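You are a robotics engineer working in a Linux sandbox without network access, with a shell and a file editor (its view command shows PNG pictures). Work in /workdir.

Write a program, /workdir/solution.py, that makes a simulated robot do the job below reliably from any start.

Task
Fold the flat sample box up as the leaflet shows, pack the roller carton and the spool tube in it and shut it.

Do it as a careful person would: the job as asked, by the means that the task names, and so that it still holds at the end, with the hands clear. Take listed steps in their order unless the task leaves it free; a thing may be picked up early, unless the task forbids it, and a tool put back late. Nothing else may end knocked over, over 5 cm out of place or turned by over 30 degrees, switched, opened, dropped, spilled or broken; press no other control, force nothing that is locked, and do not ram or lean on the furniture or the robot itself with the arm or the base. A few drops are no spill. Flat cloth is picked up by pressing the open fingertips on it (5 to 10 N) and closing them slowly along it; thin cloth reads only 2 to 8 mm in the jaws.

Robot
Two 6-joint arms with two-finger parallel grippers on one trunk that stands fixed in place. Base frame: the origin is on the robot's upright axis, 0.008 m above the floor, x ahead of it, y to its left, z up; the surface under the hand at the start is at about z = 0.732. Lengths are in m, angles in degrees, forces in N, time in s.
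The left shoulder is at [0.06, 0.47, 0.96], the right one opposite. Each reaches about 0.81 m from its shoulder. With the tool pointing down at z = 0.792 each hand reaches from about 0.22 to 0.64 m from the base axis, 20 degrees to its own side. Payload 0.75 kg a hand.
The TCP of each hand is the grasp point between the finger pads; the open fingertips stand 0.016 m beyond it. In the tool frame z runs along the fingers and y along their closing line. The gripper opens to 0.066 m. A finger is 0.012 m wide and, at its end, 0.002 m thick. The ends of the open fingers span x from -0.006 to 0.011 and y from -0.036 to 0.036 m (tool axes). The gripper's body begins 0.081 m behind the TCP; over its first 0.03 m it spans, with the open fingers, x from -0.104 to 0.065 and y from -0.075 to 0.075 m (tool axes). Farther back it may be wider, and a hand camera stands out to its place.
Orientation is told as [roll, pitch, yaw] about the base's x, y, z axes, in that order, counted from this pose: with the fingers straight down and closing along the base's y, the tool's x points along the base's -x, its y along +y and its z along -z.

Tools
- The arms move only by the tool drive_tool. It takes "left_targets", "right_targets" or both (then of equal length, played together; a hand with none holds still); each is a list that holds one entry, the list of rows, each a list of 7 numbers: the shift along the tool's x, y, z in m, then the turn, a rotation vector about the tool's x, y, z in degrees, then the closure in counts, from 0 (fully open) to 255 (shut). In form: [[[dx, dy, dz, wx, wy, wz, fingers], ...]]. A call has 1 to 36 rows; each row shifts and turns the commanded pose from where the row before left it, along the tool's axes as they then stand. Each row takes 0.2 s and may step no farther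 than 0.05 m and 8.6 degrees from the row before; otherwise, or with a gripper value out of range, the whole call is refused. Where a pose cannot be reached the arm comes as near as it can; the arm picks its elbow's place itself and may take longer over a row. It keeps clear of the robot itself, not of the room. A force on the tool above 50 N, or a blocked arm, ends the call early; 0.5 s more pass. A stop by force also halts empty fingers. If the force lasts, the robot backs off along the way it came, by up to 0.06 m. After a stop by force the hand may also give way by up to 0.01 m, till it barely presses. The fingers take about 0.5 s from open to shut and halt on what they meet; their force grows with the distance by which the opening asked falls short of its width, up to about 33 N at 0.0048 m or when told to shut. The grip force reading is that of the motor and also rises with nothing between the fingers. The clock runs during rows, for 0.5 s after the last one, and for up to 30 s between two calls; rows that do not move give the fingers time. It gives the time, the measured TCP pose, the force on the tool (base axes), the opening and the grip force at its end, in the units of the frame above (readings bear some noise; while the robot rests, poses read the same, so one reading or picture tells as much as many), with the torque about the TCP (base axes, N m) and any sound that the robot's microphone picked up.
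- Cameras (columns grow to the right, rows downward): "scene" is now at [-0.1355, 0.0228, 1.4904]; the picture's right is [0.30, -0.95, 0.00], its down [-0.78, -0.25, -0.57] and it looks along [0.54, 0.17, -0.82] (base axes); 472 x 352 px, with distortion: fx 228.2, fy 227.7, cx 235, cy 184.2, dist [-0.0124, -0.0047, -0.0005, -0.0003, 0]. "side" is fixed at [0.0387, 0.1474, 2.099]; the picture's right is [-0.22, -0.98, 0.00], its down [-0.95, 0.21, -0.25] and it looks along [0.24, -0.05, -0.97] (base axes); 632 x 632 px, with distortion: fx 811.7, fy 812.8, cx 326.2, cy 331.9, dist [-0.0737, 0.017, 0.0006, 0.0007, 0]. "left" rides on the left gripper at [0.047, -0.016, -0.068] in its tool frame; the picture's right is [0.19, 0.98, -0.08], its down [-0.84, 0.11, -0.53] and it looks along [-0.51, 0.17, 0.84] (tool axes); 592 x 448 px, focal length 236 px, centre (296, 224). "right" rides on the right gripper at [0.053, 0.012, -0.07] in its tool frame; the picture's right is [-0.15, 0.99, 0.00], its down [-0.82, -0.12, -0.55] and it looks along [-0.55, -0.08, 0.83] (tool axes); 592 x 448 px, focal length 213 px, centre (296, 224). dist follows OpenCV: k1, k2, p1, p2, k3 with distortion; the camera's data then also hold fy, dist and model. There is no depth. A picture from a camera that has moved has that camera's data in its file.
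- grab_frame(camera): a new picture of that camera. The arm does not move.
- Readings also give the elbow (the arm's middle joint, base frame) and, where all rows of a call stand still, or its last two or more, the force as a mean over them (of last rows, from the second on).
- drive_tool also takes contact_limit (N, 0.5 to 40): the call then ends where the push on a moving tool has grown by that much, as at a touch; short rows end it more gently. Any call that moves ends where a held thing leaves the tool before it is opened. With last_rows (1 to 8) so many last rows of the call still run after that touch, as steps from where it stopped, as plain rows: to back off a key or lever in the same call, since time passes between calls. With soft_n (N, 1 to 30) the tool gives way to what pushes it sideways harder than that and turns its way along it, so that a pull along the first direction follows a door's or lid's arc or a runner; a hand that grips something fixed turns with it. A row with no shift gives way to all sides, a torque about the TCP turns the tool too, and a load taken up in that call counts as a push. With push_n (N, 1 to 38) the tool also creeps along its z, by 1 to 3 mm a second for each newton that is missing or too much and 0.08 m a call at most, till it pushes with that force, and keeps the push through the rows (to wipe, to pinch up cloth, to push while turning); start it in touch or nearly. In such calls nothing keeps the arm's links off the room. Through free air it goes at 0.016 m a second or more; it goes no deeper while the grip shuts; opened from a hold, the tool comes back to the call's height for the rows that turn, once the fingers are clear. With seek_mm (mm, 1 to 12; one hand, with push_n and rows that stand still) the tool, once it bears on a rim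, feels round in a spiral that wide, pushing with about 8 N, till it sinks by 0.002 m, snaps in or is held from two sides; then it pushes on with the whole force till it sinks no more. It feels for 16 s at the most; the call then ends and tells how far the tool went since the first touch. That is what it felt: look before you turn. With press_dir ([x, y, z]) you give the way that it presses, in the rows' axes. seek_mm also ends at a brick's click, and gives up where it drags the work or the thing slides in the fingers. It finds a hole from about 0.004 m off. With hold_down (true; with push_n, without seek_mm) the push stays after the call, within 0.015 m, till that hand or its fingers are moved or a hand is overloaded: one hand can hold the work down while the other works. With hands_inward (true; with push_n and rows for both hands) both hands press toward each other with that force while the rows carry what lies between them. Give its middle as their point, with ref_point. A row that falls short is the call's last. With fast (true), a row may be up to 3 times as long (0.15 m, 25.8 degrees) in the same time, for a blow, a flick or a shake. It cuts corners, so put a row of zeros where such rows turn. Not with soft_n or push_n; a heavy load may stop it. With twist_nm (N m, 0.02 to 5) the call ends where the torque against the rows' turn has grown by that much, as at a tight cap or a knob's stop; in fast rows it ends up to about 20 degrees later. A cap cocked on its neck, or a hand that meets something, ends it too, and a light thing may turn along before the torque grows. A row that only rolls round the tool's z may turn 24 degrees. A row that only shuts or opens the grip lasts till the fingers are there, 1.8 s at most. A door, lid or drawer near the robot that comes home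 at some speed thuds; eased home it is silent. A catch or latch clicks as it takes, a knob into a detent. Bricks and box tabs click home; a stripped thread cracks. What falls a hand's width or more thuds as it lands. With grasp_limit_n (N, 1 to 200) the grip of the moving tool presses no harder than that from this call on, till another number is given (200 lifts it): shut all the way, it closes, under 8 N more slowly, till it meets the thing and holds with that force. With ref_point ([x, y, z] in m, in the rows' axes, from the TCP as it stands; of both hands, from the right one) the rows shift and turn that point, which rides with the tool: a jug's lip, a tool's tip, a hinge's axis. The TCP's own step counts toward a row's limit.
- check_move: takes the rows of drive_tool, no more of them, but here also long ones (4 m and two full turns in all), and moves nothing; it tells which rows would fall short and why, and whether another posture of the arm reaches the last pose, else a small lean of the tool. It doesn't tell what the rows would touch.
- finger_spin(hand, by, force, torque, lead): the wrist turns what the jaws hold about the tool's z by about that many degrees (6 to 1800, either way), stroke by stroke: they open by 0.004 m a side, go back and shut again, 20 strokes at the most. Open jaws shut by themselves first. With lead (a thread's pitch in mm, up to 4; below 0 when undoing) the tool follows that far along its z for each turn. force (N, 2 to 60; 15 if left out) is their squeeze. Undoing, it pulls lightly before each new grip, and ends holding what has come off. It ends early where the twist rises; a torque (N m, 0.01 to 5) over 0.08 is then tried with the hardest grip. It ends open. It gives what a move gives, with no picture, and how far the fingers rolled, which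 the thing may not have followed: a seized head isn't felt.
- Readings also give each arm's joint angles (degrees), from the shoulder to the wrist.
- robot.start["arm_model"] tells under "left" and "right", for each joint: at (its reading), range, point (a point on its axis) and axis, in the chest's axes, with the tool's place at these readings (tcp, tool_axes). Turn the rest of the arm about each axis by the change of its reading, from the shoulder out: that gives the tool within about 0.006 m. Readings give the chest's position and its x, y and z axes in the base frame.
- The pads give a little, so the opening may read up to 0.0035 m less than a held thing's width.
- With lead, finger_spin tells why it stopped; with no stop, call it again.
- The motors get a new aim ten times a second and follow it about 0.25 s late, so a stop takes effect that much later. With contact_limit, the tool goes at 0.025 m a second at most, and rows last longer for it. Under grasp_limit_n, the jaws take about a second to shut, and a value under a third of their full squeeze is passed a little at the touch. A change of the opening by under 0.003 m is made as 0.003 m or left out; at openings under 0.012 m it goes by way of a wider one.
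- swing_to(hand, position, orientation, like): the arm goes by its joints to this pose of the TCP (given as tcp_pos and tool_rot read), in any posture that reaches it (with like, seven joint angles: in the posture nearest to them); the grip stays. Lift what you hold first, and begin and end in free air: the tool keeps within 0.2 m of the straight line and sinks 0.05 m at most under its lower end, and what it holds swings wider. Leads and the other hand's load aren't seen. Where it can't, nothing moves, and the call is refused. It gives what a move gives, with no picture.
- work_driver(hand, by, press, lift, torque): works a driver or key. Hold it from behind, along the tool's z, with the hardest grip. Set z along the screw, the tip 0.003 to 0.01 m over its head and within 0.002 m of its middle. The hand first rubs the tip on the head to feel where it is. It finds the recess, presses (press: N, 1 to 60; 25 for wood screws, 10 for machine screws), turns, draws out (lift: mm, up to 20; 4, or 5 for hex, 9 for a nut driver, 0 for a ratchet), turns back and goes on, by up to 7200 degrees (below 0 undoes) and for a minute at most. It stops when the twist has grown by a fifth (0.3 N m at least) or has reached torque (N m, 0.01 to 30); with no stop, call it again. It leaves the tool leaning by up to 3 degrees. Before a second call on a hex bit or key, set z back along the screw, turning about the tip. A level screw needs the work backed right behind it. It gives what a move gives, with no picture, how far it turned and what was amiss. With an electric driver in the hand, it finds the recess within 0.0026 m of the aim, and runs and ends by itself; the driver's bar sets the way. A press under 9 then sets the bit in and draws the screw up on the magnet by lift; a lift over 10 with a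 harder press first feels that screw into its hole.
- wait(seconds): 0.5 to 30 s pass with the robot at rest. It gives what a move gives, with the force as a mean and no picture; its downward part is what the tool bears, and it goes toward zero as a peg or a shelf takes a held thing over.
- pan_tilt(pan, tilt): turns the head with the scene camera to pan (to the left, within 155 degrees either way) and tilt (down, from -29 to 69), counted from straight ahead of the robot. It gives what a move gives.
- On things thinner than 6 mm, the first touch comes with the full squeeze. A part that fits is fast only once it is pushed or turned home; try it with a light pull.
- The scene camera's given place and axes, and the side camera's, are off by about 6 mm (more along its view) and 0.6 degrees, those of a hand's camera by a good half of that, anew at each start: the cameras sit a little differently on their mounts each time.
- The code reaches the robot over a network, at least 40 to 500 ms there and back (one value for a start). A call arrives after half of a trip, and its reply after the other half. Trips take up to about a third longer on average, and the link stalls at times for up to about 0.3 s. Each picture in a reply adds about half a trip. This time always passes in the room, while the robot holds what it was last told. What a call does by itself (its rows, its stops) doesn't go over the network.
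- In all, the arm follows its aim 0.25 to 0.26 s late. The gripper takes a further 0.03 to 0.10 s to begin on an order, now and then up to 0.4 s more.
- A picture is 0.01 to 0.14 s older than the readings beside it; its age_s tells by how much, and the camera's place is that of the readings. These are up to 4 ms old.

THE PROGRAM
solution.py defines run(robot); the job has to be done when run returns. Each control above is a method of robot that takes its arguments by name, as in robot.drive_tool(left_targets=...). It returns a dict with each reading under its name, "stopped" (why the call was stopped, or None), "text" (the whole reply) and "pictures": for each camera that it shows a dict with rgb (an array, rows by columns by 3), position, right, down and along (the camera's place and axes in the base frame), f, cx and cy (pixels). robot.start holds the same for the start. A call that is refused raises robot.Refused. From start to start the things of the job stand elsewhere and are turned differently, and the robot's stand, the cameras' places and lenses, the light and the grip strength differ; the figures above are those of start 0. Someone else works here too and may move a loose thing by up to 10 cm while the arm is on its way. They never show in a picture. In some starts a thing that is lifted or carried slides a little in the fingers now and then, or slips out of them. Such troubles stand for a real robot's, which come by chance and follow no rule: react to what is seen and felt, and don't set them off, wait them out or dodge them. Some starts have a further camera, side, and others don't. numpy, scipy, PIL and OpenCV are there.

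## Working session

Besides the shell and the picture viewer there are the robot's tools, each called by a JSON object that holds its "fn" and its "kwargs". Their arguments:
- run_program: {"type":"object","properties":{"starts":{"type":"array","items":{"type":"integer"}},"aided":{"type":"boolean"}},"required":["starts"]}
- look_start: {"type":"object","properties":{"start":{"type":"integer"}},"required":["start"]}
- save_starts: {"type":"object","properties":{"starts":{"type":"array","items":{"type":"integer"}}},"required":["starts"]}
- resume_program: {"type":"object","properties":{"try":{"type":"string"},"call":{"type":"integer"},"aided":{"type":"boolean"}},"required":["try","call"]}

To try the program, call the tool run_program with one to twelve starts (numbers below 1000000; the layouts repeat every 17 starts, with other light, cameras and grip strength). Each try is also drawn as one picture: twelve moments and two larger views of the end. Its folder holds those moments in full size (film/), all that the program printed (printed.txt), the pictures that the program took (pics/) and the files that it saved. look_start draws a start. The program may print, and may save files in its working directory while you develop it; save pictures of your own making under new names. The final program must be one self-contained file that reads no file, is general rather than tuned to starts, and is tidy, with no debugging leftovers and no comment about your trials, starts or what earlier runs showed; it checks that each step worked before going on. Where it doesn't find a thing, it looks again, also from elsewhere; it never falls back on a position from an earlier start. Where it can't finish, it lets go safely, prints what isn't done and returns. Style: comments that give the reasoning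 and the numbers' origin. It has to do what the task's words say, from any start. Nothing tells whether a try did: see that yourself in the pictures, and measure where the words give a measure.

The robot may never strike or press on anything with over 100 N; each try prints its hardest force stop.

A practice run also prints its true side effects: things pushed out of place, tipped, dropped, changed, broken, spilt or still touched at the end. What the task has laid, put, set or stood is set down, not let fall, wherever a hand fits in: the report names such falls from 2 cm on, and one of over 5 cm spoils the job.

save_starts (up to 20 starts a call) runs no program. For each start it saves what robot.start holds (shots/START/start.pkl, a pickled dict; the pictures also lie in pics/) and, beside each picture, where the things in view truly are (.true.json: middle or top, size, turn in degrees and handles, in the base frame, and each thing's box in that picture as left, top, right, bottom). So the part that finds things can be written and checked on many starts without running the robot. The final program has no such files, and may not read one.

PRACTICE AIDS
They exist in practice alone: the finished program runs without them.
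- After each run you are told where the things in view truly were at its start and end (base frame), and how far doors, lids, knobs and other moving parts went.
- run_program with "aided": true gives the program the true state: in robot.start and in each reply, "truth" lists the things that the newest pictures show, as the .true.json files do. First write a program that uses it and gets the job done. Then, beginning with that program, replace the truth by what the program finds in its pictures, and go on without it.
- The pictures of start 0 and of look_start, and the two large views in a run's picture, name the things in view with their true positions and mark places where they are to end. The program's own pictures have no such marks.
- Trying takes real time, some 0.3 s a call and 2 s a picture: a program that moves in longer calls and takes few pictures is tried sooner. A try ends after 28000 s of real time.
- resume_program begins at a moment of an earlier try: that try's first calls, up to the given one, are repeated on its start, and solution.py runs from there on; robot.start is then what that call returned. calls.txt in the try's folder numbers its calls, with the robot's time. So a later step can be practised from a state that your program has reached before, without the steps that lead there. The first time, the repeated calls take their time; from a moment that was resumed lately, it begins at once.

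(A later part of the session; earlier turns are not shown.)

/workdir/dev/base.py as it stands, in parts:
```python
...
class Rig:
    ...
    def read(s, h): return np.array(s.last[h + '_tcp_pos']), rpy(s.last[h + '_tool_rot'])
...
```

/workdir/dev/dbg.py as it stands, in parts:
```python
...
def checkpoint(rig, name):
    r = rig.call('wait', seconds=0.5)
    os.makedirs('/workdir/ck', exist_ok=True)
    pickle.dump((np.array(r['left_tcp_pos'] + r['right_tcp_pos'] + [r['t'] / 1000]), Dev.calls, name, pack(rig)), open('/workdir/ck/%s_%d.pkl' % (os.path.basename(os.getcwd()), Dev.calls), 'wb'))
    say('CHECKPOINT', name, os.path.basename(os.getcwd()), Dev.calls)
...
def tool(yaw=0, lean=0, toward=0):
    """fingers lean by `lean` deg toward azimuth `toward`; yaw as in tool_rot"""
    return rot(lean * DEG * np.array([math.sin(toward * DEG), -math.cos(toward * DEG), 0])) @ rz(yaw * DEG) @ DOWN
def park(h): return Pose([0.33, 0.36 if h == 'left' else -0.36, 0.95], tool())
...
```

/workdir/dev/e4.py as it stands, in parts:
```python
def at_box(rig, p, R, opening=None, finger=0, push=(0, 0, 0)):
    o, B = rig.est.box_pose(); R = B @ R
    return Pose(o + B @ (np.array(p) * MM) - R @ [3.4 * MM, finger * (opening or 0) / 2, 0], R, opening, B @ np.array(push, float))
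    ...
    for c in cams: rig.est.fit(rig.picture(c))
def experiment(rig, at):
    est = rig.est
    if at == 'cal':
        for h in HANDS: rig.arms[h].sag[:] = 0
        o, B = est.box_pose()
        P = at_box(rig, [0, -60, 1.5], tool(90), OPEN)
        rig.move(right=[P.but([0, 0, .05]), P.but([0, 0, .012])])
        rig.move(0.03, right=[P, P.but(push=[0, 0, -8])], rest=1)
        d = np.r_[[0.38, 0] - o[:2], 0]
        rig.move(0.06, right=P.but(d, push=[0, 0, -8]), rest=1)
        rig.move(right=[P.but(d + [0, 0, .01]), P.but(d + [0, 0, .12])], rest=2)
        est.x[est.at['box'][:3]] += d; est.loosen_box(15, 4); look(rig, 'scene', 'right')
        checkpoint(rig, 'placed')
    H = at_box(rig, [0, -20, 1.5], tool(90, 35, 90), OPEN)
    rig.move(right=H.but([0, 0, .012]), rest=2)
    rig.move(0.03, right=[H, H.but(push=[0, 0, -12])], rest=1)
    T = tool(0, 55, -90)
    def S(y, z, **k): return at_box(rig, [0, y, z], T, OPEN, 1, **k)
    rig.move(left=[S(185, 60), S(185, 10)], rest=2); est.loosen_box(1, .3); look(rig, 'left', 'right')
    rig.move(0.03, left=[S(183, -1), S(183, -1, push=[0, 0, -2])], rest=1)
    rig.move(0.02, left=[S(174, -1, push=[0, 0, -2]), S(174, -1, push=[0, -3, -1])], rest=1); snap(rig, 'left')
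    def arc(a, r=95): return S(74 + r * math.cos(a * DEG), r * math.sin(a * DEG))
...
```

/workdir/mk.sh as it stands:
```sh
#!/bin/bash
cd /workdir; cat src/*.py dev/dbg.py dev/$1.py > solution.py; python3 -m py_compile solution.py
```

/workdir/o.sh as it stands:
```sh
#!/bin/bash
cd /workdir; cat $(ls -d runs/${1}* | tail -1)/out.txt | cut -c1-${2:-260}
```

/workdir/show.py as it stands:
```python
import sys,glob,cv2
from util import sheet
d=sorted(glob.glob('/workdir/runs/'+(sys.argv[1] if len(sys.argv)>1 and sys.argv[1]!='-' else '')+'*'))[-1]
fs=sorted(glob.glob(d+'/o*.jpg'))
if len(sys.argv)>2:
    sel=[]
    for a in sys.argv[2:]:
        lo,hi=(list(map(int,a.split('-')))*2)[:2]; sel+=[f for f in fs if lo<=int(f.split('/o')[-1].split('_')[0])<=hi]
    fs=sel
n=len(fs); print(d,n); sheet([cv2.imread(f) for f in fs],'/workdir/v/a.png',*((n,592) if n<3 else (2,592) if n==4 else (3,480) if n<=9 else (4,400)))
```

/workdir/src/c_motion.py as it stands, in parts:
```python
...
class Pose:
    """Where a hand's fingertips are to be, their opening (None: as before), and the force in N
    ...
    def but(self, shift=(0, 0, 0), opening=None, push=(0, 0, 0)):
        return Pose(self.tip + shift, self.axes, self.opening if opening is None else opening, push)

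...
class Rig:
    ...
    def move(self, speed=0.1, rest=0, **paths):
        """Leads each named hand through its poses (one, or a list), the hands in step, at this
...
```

```bash
cd /workdir; ./o.sh; python3 show.py
```

```text
restored 27 cal 0.0005196152422706701
28 dr t69 R b[-1.7 -55.4 14.6] e[-1.7 1.2 1.1] F[0.7 1.1 0.9] w65.9 box [480 18 751] 3 t0  
29 dr t71 R b[-2.7 -56.4 0.4] e[-2.7 0.2 -1.1] F[5.1 4.1 12.3] w65.9  
30 dr t73 R b[-94.3 -70.9 0.7] e[3.0 -2.6 -0.8] F[5.2 5.1 3.5] w65.9 box [396 0 751] 2 t0  
31 dr t76 R b[-97.5 -70.8 120.4] e[-0.2 -2.4 -1.1] F[0.6 0.7 -2.2] w65.9 box [395 0 751] 2 t0  
   fit scene 0.93 [393.4 -1.3 750.0] 1.8 
   fit right 0.80 [393.1 -1.4 750.0] 1.9 
34 wa t78  
CHECKPOINT placed 006_start15 34
35 dr t80 R b[-0.6 -16.4 15.7] e[-0.6 0.8 0.2] F[0.9 0.5 1.1] w65.9  
36 dr t82 R b[-0.3 -16.2 5.4] e[-0.3 1.1 2.0] F[-1.7 -1.7 13.6] w65.9 box [396 0 751] 2 t0  
37 dr t86 L b[5.4 165.8 39.6] e[2.0 -0.3 2.6] F[-3.5 2.7 8.0] w65.1  
   fit left 0.73 [393.1 -1.2 750.1] 1.9 
   fit right 0.82 [392.9 -1.4 750.3] 1.9 
40 dr t88 L b[9.1 160.6 39.2] e[5.7 -3.4 13.1] F[-5.1 3.9 22.0] w63.2  
41 dr t90 L b[3.9 148.5 36.1] e[0.5 -6.5 10.1] F[-5.4 2.0 17.0] w64.0  
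43 dr t91 L b[4.5 148.3 36.0] e[1.1 -1.7 5.7] F[-1.5 1.4 4.9] w65.1 box [396 1 751] 2 t0  
44 dr t92 L b[4.6 147.8 36.0] e[1.2 -2.0 2.4] F[2.2 -0.7 -0.4] w65.5  
45 dr t94 L b[1.2 149.6 38.2] e[-2.2 0.5 -2.0] F[2.3 -0.5 -2.9] w65.9  
47 dr t96 L b[2.8 129.9 68.5] e[-0.6 1.2 -1.0] F[0.0 1.2 -4.1] w65.9  
49 dr t98 L b[3.9 139.9 36.9] e[0.5 0.1 2.4] F[-1.8 0.5 1.7] w65.9  
50 dr t101 L b[3.1 98.4 100.5] e[-0.3 0.8 -0.2] F[0.1 -0.4 -2.7] w65.9  
52 dr t104 L b[3.1 134.9 56.5] e[-0.3 -0.1 0.4] F[0.6 0.4 0.9] w65.9  
53 dr t107 L b[4.0 53.9 113.3] e[0.6 -1.2 1.3] F[-1.4 1.8 -0.4] w65.9  
55 dr t110 L b[2.1 118.1 82.7] e[-1.3 -2.1 1.0] F[0.4 -1.4 1.4] w65.9  
56 dr t113 L b[3.2 17.0 104.0] e[-0.2 -2.1 -0.1] F[-2.8 2.2 1.6] w65.9  
58 dr t116 L b[1.0 104.8 94.1] e[-2.4 1.0 -2.6] F[2.1 -2.0 -1.5] w65.9  
62 wa t123 box [397 1 751] 2 t0  
63 wa t143  
64 wa t174  
/workdir/runs/006_start15 13
```

View /workdir/v/a.png

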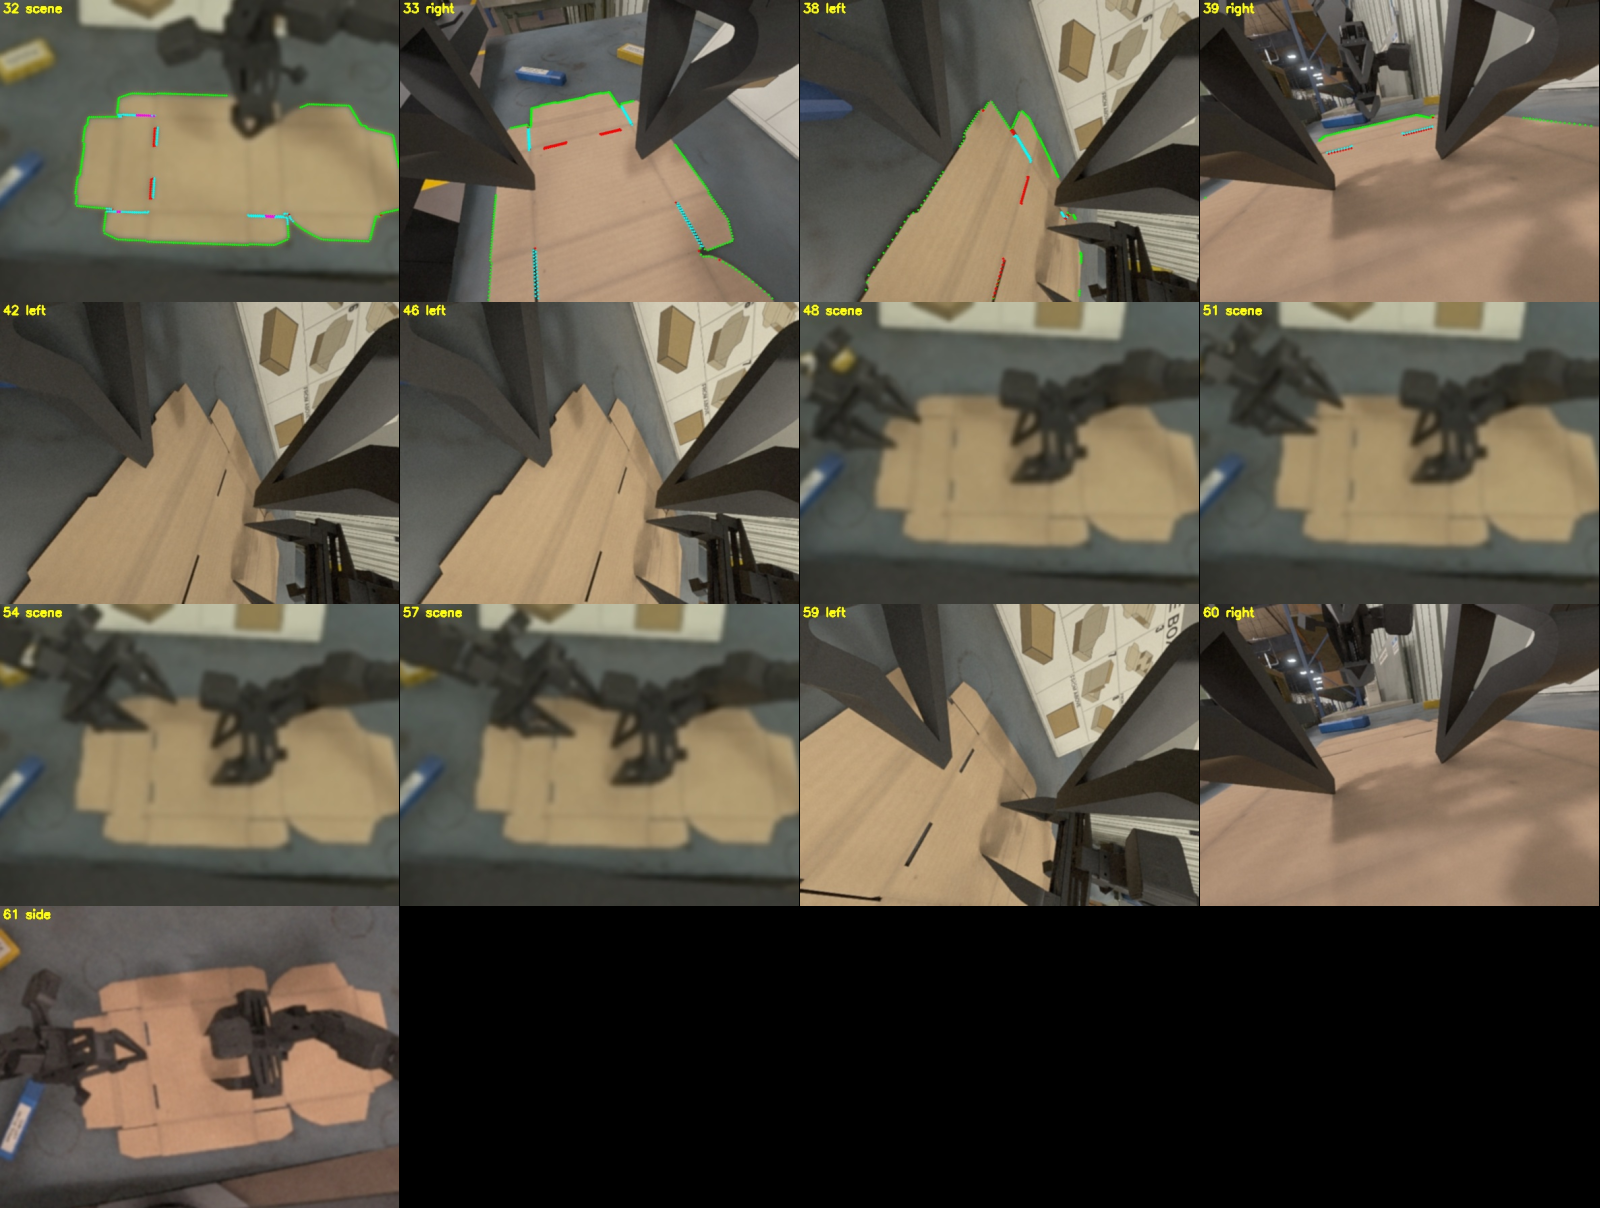

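```bash
cd /workdir; python3 - <<'E'
s=open('dev/e4.py').read(); i=s.index('def experiment'); open('dev/dbg.py','a').write(s[:i]); s=s[i:]
s=s.replace("    H = at_box(rig, [0, -20","""    if at == 'placed':
        P = Pose([0.332 - .003, 0.272, 0.7545], tool(-32), 0.05)
        rig.move(left=[P.but([0, 0, .06]), P], rest=1); rig.move(left=P.but(opening=0), rest=5, grasp_limit_n=8)
        Q = Pose([0.30, 0.42, 0.7545], tool(-32), 0)
        rig.move(left=[P.but([0, 0, .04], 0), Q.but([0, 0, .04]), Q], rest=1); rig.move(left=Q.but(opening=.05), rest=2, grasp_limit_n=200); rig.move(left=[Q.but([0, 0, .08], .05), park('left')])
        checkpoint(rig, 'clear')
    H = at_box(rig, [0, -20""")
open('dev/e4.py','w').write(s)
E
./mk.sh e4
```

```text
(no output)
```

{"fn": "resume_program", "kwargs": {"try": "006_start15", "call": 34, "aided": true}}

```text
start 15: the program ran to its end; ended at 191 s after 36 calls; force stops 0; side effects: sample box is still touched; picture: runs/007_start15/film.png
truly, at the start (base frame, m): flat sample box middle [0.48, 0.018, 0.751], turned -177.0 degrees; roller carton middle [0.578, 0.303, 0.759], turned -54.0 degrees; flat sample box inside top [0.48, 0.016, 0.752], turned -177.0 degrees; spool tube middle [0.332, 0.272, 0.76], turned -32.0 degrees; flat sample box right side middle [0.369, 0.012, 0.751], turned to 0.0 degrees (shut 90.0, open 0.0); flat sample box right back ear middle [0.375, -0.086, 0.751], turned to 0.0 degrees (shut 90.0, open 0.0); flat sample box right front ear middle [0.364, 0.112, 0.751], turned to -0.0 degrees (shut 90.0, open 0.0); flat sample box back wall middle [0.485, -0.081, 0.751], turned to -0.0 degrees (shut 90.0, open 0.0); flat sample box right lid wing middle [0.39, -0.182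, 0.751], turned to 0.0 degrees (shut 90.0, open 0.0); flat sample box inner wall middle [0.472, 0.17, 0.751], turned to 0.0 degrees (shut 90.0, open 0.0); flat sample box front wall middle [0.475, 0.116, 0.751], turned to -0.0 degrees (shut 90.0, open 0.0); flat sample box wall top middle [0.473, 0.143, 0.751], turned to -0.0 degrees (shut 90.0, open 0.0); flat sample box lid middle [0.49, -0.173, 0.751], turned to 0.0 degrees (shut 90.0, open 0.0); flat sample box left side middle [0.59, 0.023, 0.751], turned to 0.0 degrees (shut 90.0, open 0.0); flat sample box left back ear middle [0.595, -0.074, 0.751], turned to 0.0 degrees (shut 90.0, open 0.0); flat sample box left front ear middle [0.585, 0.123, 0.751], turned to -0.0 degrees (shut 90.0, open 0.0)
truly, at the end (base frame, m): flat sample box middle [0.403, -0.004, 0.751], turned -179.0 degrees; roller carton middle [0.578, 0.303, 0.759], turned -54.0 degrees; flat sample box inside top [0.404, -0.005, 0.752], turned -179.0 degrees; spool tube middle [0.302, 0.421, 0.76], turned -32.0 degrees; flat sample box back wall middle [0.405, -0.102, 0.751], turned to 0.0 degrees (shut 90.0, open 0.0); flat sample box wall top middle [0.402, 0.122, 0.753], turned to 5.9 degrees (shut 90.0, open 0.0); flat sample box inner wall middle [0.401, 0.149, 0.757], turned to -1.4 degrees (shut 90.0, open 0.0); flat sample box front wall middle [0.402, 0.095, 0.752], turned to 2.3 degrees (shut 90.0, open 0.0); flat sample box right side middle [0.293, -0.005, 0.751], turned to 0.0 degrees (shut 90.0, open 0.0); flat sample box left side middle [0.514, -0.002, 0.751], turned to 0.0 degrees (shut 90.0, open 0.0); flat sample box right back ear middle [0.294, -0.103, 0.751], turned to 0.0 degrees (shut 90.0, open 0.0); flat sample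 box left back ear middle [0.515, -0.1, 0.751], turned to 0.0 degrees (shut 90.0, open 0.0); flat sample box right front ear middle [0.292, 0.095, 0.751], turned to 0.0 degrees (shut 90.0, open 0.0); flat sample box left front ear middle [0.513, 0.098, 0.751], turned to 0.0 degrees (shut 90.0, open 0.0); flat sample box lid middle [0.406, -0.195, 0.751], turned to -0.0 degrees (shut 90.0, open 0.0); flat sample box right lid wing middle [0.306, -0.199, 0.751], turned to 0.0 degrees (shut 90.0, open 0.0)
truly, parts that move: flat sample box right side turns from 90 (shut) to 0 (open) degrees: 0 at the start, 0 to 0 on the way, 0 at the end; flat sample box right back ear turns from 90 (shut) to 0 (open) degrees: 0 at the start, 0 to 0 on the way, 0 at the end; flat sample box right front ear turns from 90 (shut) to 0 (open) degrees: -0 at the start, -0 to -0 on the way, 0 at the end; flat sample box back wall turns from 90 (shut) to 0 (open) degrees: -0 at the start, -0 to -0 on the way, 0 at the end; flat sample box right lid wing turns from 90 (shut) to 0 (open) degrees: 0 at the start, 0 to 0 on the way, 0 at the end; flat sample box inner wall turns from 90 (shut) to 0 (open) degrees: 0 at the start, -1.4 to 11.5 on the way, -1.4 at the end; flat sample box front wall turns from 90 (shut) to 0 (open) degrees: -0 at the start, -0 to 11 on the way, 2.3 at the end; flat sample box wall top turns from 90 (shut) to 0 (open) degrees: -0 at the start, -0 to 12.4 on the way, 5.9 at the end
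```

```bash
cd /workdir; ./o.sh; python3 show.py
```

```text
restored 34 placed 0.0004123105625617678
35 dr t81 L b[-54.1 275.5 5.5] e[0.8 0.2 1.0] F[0.2 -0.6 1.8] w49.9 box [395 0 751] 2 t0  
36 dr t85 L b[-55.0 274.5 4.9] e[-0.0 -0.9 0.4] F[0.4 -0.5 3.1] w23.8  
37 dr t88 L b[-78.4 424.9 5.1] e[0.6 0.6 0.7] F[-2.7 1.5 9.5] w23.8  
38 dr t91 L b[-78.4 424.5 5.1] e[0.6 0.2 0.7] F[0.9 -0.3 0.7] w49.9  
39 dr t94 L b[-49.3 361.8 199.0] e[1.7 -1.5 -1.0] F[-1.2 1.1 -0.6] w49.9  
40 wa t95  
CHECKPOINT clear 007_start15 40
41 dr t97 R b[-0.5 -18.3 16.2] e[-0.5 -1.1 0.8] F[0.8 0.2 1.0] w65.9  
42 dr t99 R b[0.1 -16.8 5.6] e[0.1 0.4 2.2] F[-1.5 -2.0 11.6] w65.9 box [396 1 751] 2 t0  
43 dr t103 L b[3.3 166.6 35.8] e[-0.1 0.5 -1.3] F[-1.7 0.6 1.3] w64.7 box [397 1 751] 2 t0  
   fit left 0.73 [393.2 -0.9 750.1] 1.8 
   fit right 0.82 [393.0 -1.1 750.3] 1.8 
46 dr t105 L b[2.5 165.4 27.2] e[-0.9 1.3 1.1] F[-3.3 2.5 6.4] w64.4  
47 dr t107 L b[3.8 165.0 26.8] e[0.4 9.9 0.8] F[-10.8 16.7 16.1] w64.0  
49 dr t108 L b[4.3 156.0 28.8] e[0.9 6.0 -1.6] F[-1.8 3.7 -3.3] w65.1  
50 dr t110 L b[5.4 155.5 31.7] e[2.0 5.7 -2.0] F[1.0 1.9 -3.9] w65.1 box [398 0 751] 2 t0 front=1 
51 dr t111 L b[6.4 154.7 38.6] e[3.0 5.5 -1.6] F[2.5 0.7 -4.0] w65.1 box [399 0 751] 2 t0 front=4 inner=2 top=2 
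53 dr t113 L b[12.7 141.3 66.4] e[9.3 12.6 -3.1] F[-0.5 6.9 -0.6] w65.1 box [403 -4 751] 1 t0 front=11 inner=12 top=12 
55 dr t115 L b[12.4 151.1 33.5] e[9.0 11.4 -0.9] F[0.3 4.6 2.1] w65.1 box [403 -4 751] 1 t0 inner=2 top=2 
56 dr t118 L b[1.8 97.9 101.5] e[-1.6 0.3 0.9] F[0.4 0.7 -2.5] w64.7 box [404 -4 751] 1 t0 front=2 inner=-1 top=6 
58 dr t121 L b[2.6 134.6 57.7] e[-0.8 -0.4 1.6] F[-1.6 -0.2 1.3] w64.7  
59 dr t124 L b[3.2 54.7 112.5] e[-0.2 -0.3 0.4] F[-2.8 2.3 0.4] w64.7  
61 dr t127 L b[3.4 119.5 83.1] e[-0.0 -0.7 1.4] F[0.3 -0.8 1.4] w64.7  
62 dr t130 L b[1.9 17.5 104.9] e[-1.5 -1.6 0.8] F[-1.9 2.1 1.1] w64.7  
64 dr t133 L b[2.3 102.1 96.9] e[-1.1 -1.7 0.2] F[1.7 -1.1 -0.7] w64.7  
68 wa t140  
69 wa t160  
70 wa t191 box [403 -4 751] 1 t0 front=2 inner=-1 top=6 
/workdir/runs/007_start15 11
```

```bash
cd /workdir && ls && cat src/a_geom.py
```

```text
__pycache__
cal.pkl
cal2.pkl
ck
dev
fing.pkl
fit0.py
fit1.py
fit2.py
lib.py
mk.sh
o.sh
pics
runs
shots
show.py
solution.py
src
start0
t1.py
t10.py
t11.py
t12.py
t13.py
t2.py
t3.py
t4.py
t5.py
t6.py
t7.py
t8.py
t9.py
tools_show.py
util.py
v
import math

import cv2
import numpy as np
from scipy.ndimage import map_coordinates
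from scipy.spatial import ConvexHull
from scipy.spatial.transform import Rotation

MM = 0.001
DEG = math.pi / 180
EX, EY, EZ = np.eye(3)
HANDS = ("left", "right")


# ---------------------------------------------------------------- rotations

def unit(v):
    v = np.asarray(v, float)
    return v / np.linalg.norm(v, axis=-1, keepdims=True)


def rot(v):
    return cv2.Rodrigues(np.asarray(v, float))[0]


def rotvec(R):
    return Rotation.from_matrix(R).as_rotvec()


def rx(a):
    return rot([a, 0, 0])


def ry(a):
    return rot([0, a, 0])


def rz(a):
    return rot([0, 0, a])


def wrap(a):
    return (a + math.pi) % (2 * math.pi) - math.pi


# ---------------------------------------------------------------- the robot

# Link lengths and shoulders are those of robot.start["arm_model"].
UPPER_ARM, FOREARM, WRIST_TO_TCP = 0.3059, 0.3, 0.1997
TIP = 0.016                  # the fingertips' distance beyond the TCP
SHOULDER = {"left": np.array([0.06, 0.47, 0.96]), "right": np.array([0.06, -0.47, 0.96])}
DOWN = np.diag([-1.0, 1.0, -1.0])


def forward(hand, q):
    """Fingertip position, tool axes, joint axes and points on them. The joints are waist,
    upper arm from upright, elbow from straight, forearm roll, wrist bend and tool roll."""
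    waist = rz(q[0])
    fore = waist @ ry(q[1] + q[2])
    shoulder = SHOULDER[hand]
    elbow = shoulder + UPPER_ARM * (waist @ ry(q[1]))[:, 2]
    wrist = elbow + FOREARM * fore[:, 2]
    rolled = fore @ rz(q[3])
    R = rolled @ ry(q[4]) @ rz(q[5])
    axes = np.array([EZ, waist[:, 1], waist[:, 1], fore[:, 2], rolled[:, 1], R[:, 2]])
    points = np.array([shoulder, shoulder, elbow, wrist, wrist, wrist])
    return wrist + (WRIST_TO_TCP + TIP) * R[:, 2], R, axes, points


def inverse(hand, tip, R):
    """The elbow-up joints for a fingertip pose; out of reach, the arm is stretched."""
    w = tip - (WRIST_TO_TCP + TIP) * R[:, 2] - SHOULDER[hand]
    d = min(np.linalg.norm(w), UPPER_ARM + FOREARM - 1e-6)
    waist = math.atan2(w[1], w[0])
    lean = math.atan2(math.hypot(w[0], w[1]), w[2])
    upper = lean - math.acos((UPPER_ARM ** 2 + d * d - FOREARM ** 2) / (2 * UPPER_ARM * d))
    fore = lean + math.acos((FOREARM ** 2 + d * d - UPPER_ARM ** 2) / (2 * FOREARM * d))
    M = (rz(waist) @ ry(fore)).T @ R
    return np.array([waist, upper, fore - upper, math.atan2(M[1, 2], M[0, 2]),
                     math.acos(np.clip(M[2, 2], -1, 1)), math.atan2(M[2, 1], -M[2, 0])])


def jacobian(hand, q):
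    tip, _, axes, points = forward(hand, q)
    return np.vstack([np.cross(axes, tip - points).T, axes.T])


def weight_torques(hand, q):
    """Each joint's load from the arm's own weight, about 1 at a usual reach. The masses (kg)
    are those of a light arm; only their pattern matters, as the give is fitted."""
    _, R, axes, points = forward(hand, q)
    shoulder, elbow, wrist = points[1:4]
    masses = [(0.8, 0.3 * shoulder + 0.7 * elbow, 2), (0.75, (elbow + wrist) / 2, 3),
              (0.9, wrist + 0.095 * R[:, 2] - 0.011 * R[:, 0], 6)]
    torques = np.zeros(6)
    for mass, middle, joints in masses:
        torques[:joints] += 9.81 * mass * np.cross(middle - points, axes)[:joints, 2]
    return torques / [1, 6, 3, 1, 1, 0.2]


def solid(corners):
    """A convex body as its half spaces."""
    return np.unique(ConvexHull(corners).equations.round(6), axis=0)


def brick(x, y, z):
    return np.array([[a, b, c] for a in x for b in y for c in z]) * MM


def finger_end(side, opening):
    """The corners of a finger's last 30 mm, fitted to its outline in the hands' own cameras."""
    corners = np.vstack([brick((-1.8, 8.6), (0, side * 1.3), (0,)),
                         brick((-10.3, 15), (side * 2.2, side * 13.9), (-30,))])
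    return corners + [0, side * opening / 2, 0]


def hand_parts(opening):
    """Corners of the hand's convex parts, from the fingertips in tool axes, as measured in
    pictures of one hand taken by the other: two tapered fingers and their roots, the rail, the
    housing on -x, the camera bracket on +x, and the wrist."""
    parts = []
    for side in (1, -1):
        place = np.array([0, side * opening / 2, 0])
        knee = brick((-17, 23), (side * 3.5, side * 21), (-50,)) + place
        root = brick((-24, 30), (side * 5, side * 24), (-58, -92)) + place
        parts += [np.vstack([finger_end(side, opening), knee]), np.vstack([knee, root])]
    return parts + [brick((-27, 30), (-76, 76), (-92, -127)),
                    brick((-105, -25), (-23, 23), (-105, -155)),
                    brick((25, 66), (-12, 12), (-92, -112)),
                    brick((-30, 30), (-36, 36), (-125, -240))]


# ---------------------------------------------------------------- the blank

CARD = 0.003


def both(half):
    return half + [(-x, y) for x, y in half[::-1]]


def cut_blank():
    """The panels: parent, a point of the crease, the way out from it, and the outline, in mm
    from the middle of the bottom. Measured on stacked pictures of the flat blank. The rolled
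    front wall lies toward +y, the lid toward -y; "+" and "-" name the two sides along x."""
    panels = {
        "bottom": (None, (0, 0), (0, 0), both([(86.5, -74.1), (86.5, 74.1)])),
        "front": ("bottom", (0, 74.1), (0, 1),
                  both([(86.5, 74.1), (88, 80), (88, 122.4), (84, 122.4)])),
        "top": ("front", (0, 122.4), (0, 1), both([(84, 122.4), (83.6, 129)])),
        "inner": ("top", (0, 129), (0, 1), both([(83.6, 129), (80.7, 175.3), (65, 175.3),
                                                 (63, 178.3), (32, 178.3), (30, 175.3)])),
        "back": ("bottom", (0, -74.1), (0, -1),
                 both([(81.7, -122.4), (86.5, -122.4), (86.5, -74.1)])),
        "lid": ("back", (0, -122.4), (0, -1), both([(76.5, -260.3), (81.7, -260.3), (81.7, -253.3),
                                                    (81.7, -129.5), (81.7, -122.4)])),
        "flap": ("lid", (0, -260.3), (0, -1), both([(65, -300), (76.5, -260.3)])),
    }
    for s, tag in ((1, "+"), (-1, "-")):
        def side(outline):
            return [(s * x, y) for x, y in outline][::s]
        panels["side" + tag] = ("bottom", (s * 86.5, 0), (s, 0), side(
            [(86.5, -71), (133, -71), (134.7, -71), (134.7, 71), (133, 71), (86.5, 71)]))
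        panels["front ear" + tag] = ("side" + tag, (s * 111.5, 71), (0, 1), side(
            [(90, 71), (133, 71), (133, 111), (123, 131), (90, 131)]))
        panels["back ear" + tag] = ("side" + tag, (s * 111.5, -71), (0, -1), side(
            [(90, -126.3), (123, -126.3), (133, -107), (133, -71), (90, -71)]))
        panels["wing" + tag] = ("lid", (s * 81.7, -191.3), (s, 0), side(
            [(81.7, -253.3), (122, -239), (122, -173.5), (114, -159), (106, -147), (98, -138),
             (90, -131.5), (81.7, -129.5)]))
    return {name: (parent, np.array([*at, 0]) * MM, np.array([*out, 0.0]), np.array(outline) * MM)
            for name, (parent, at, out, outline) in panels.items()}


PANELS = cut_blank()
NAMES = list(PANELS)
CREASES = NAMES[1:]
SLOTS = [np.array([(x, 65.3), (x, 70), (x + 37, 70), (x + 37, 65.3)]) * MM for x in (-66, 29)]


def hangs_on(panel, crease):
    while panel is not None and panel != crease:
        panel = PANELS[panel][0]
    return panel is not None


HANGS = np.array([[hangs_on(p, c) for c in CREASES] for p in NAMES])


def folded(angles, origin=np.zeros(3), axes=np.eye(3)):
    """For each panel, (R, t) that takes a point of the flat blank to its place at these
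    crease angles (radians, by name)."""
    frames = {"bottom": (axes, origin)}
    for name in CREASES:
        parent, at, out, _ = PANELS[name]
        R, t = frames[parent]
        turn = rot(np.array([out[1], -out[0], 0]) * angles.get(name, 0.0))
        frames[name] = (R @ turn, t + R @ (at - turn @ at))
    return frames


def panel_map():
    """The flat blank as a picture of panel numbers, 2 px a mm, with the origin at (300, 640)."""
    picture = np.full((1040, 600), 255, np.uint8)
    shapes = [(i, PANELS[n][3]) for i, n in enumerate(NAMES)] + [(255, slot) for slot in SLOTS]
    for number, outline in shapes:
        cv2.fillPoly(picture, [np.round(outline * 2000 + [300, 640]).astype(np.int32)], number)
    return picture


PANEL_MAP = panel_map()


def panel_at(x, y):
    column = np.clip(np.nan_to_num(x) * 2000 + 300.5, 0, 599).astype(int)
    row = np.clip(np.nan_to_num(y) * 2000 + 640.5, 0, 1039).astype(int)
    return PANEL_MAP[row, column]


def edge_samples():
    """Points every 3 mm along all outlines: place, outward normal, panel, and the number of
    the crease that they lie on (-1 on a cut edge)."""
    rows = []
    shapes = [(i, PANELS[n][3]) for i, n in enumerate(NAMES) if i] + [(0, s) for s in SLOTS]
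    for number, outline in shapes:
        for a, b in zip(outline, np.roll(outline, -1, 0)):
            count = int(np.linalg.norm(b - a) / (3 * MM) + 0.4)
            along = unit(b - a)
            out = np.array([along[1], -along[0]])
            for k in range(count):
                p = a + (b - a) * (k + 0.5) / count
                other = int(panel_at(*(p + 1.0 * MM * out)))
                crease = -1 if other in (255, number) else max(other, number) - 1
                rows.append([*p, 0, *out, 0, number, crease])
    rows = np.array(rows)
    return rows[:, :3], rows[:, 3:6], rows[:, 6].astype(int), rows[:, 7].astype(int)


EDGE_POINT, EDGE_NORMAL, EDGE_PANEL, EDGE_CREASE = edge_samples()
```

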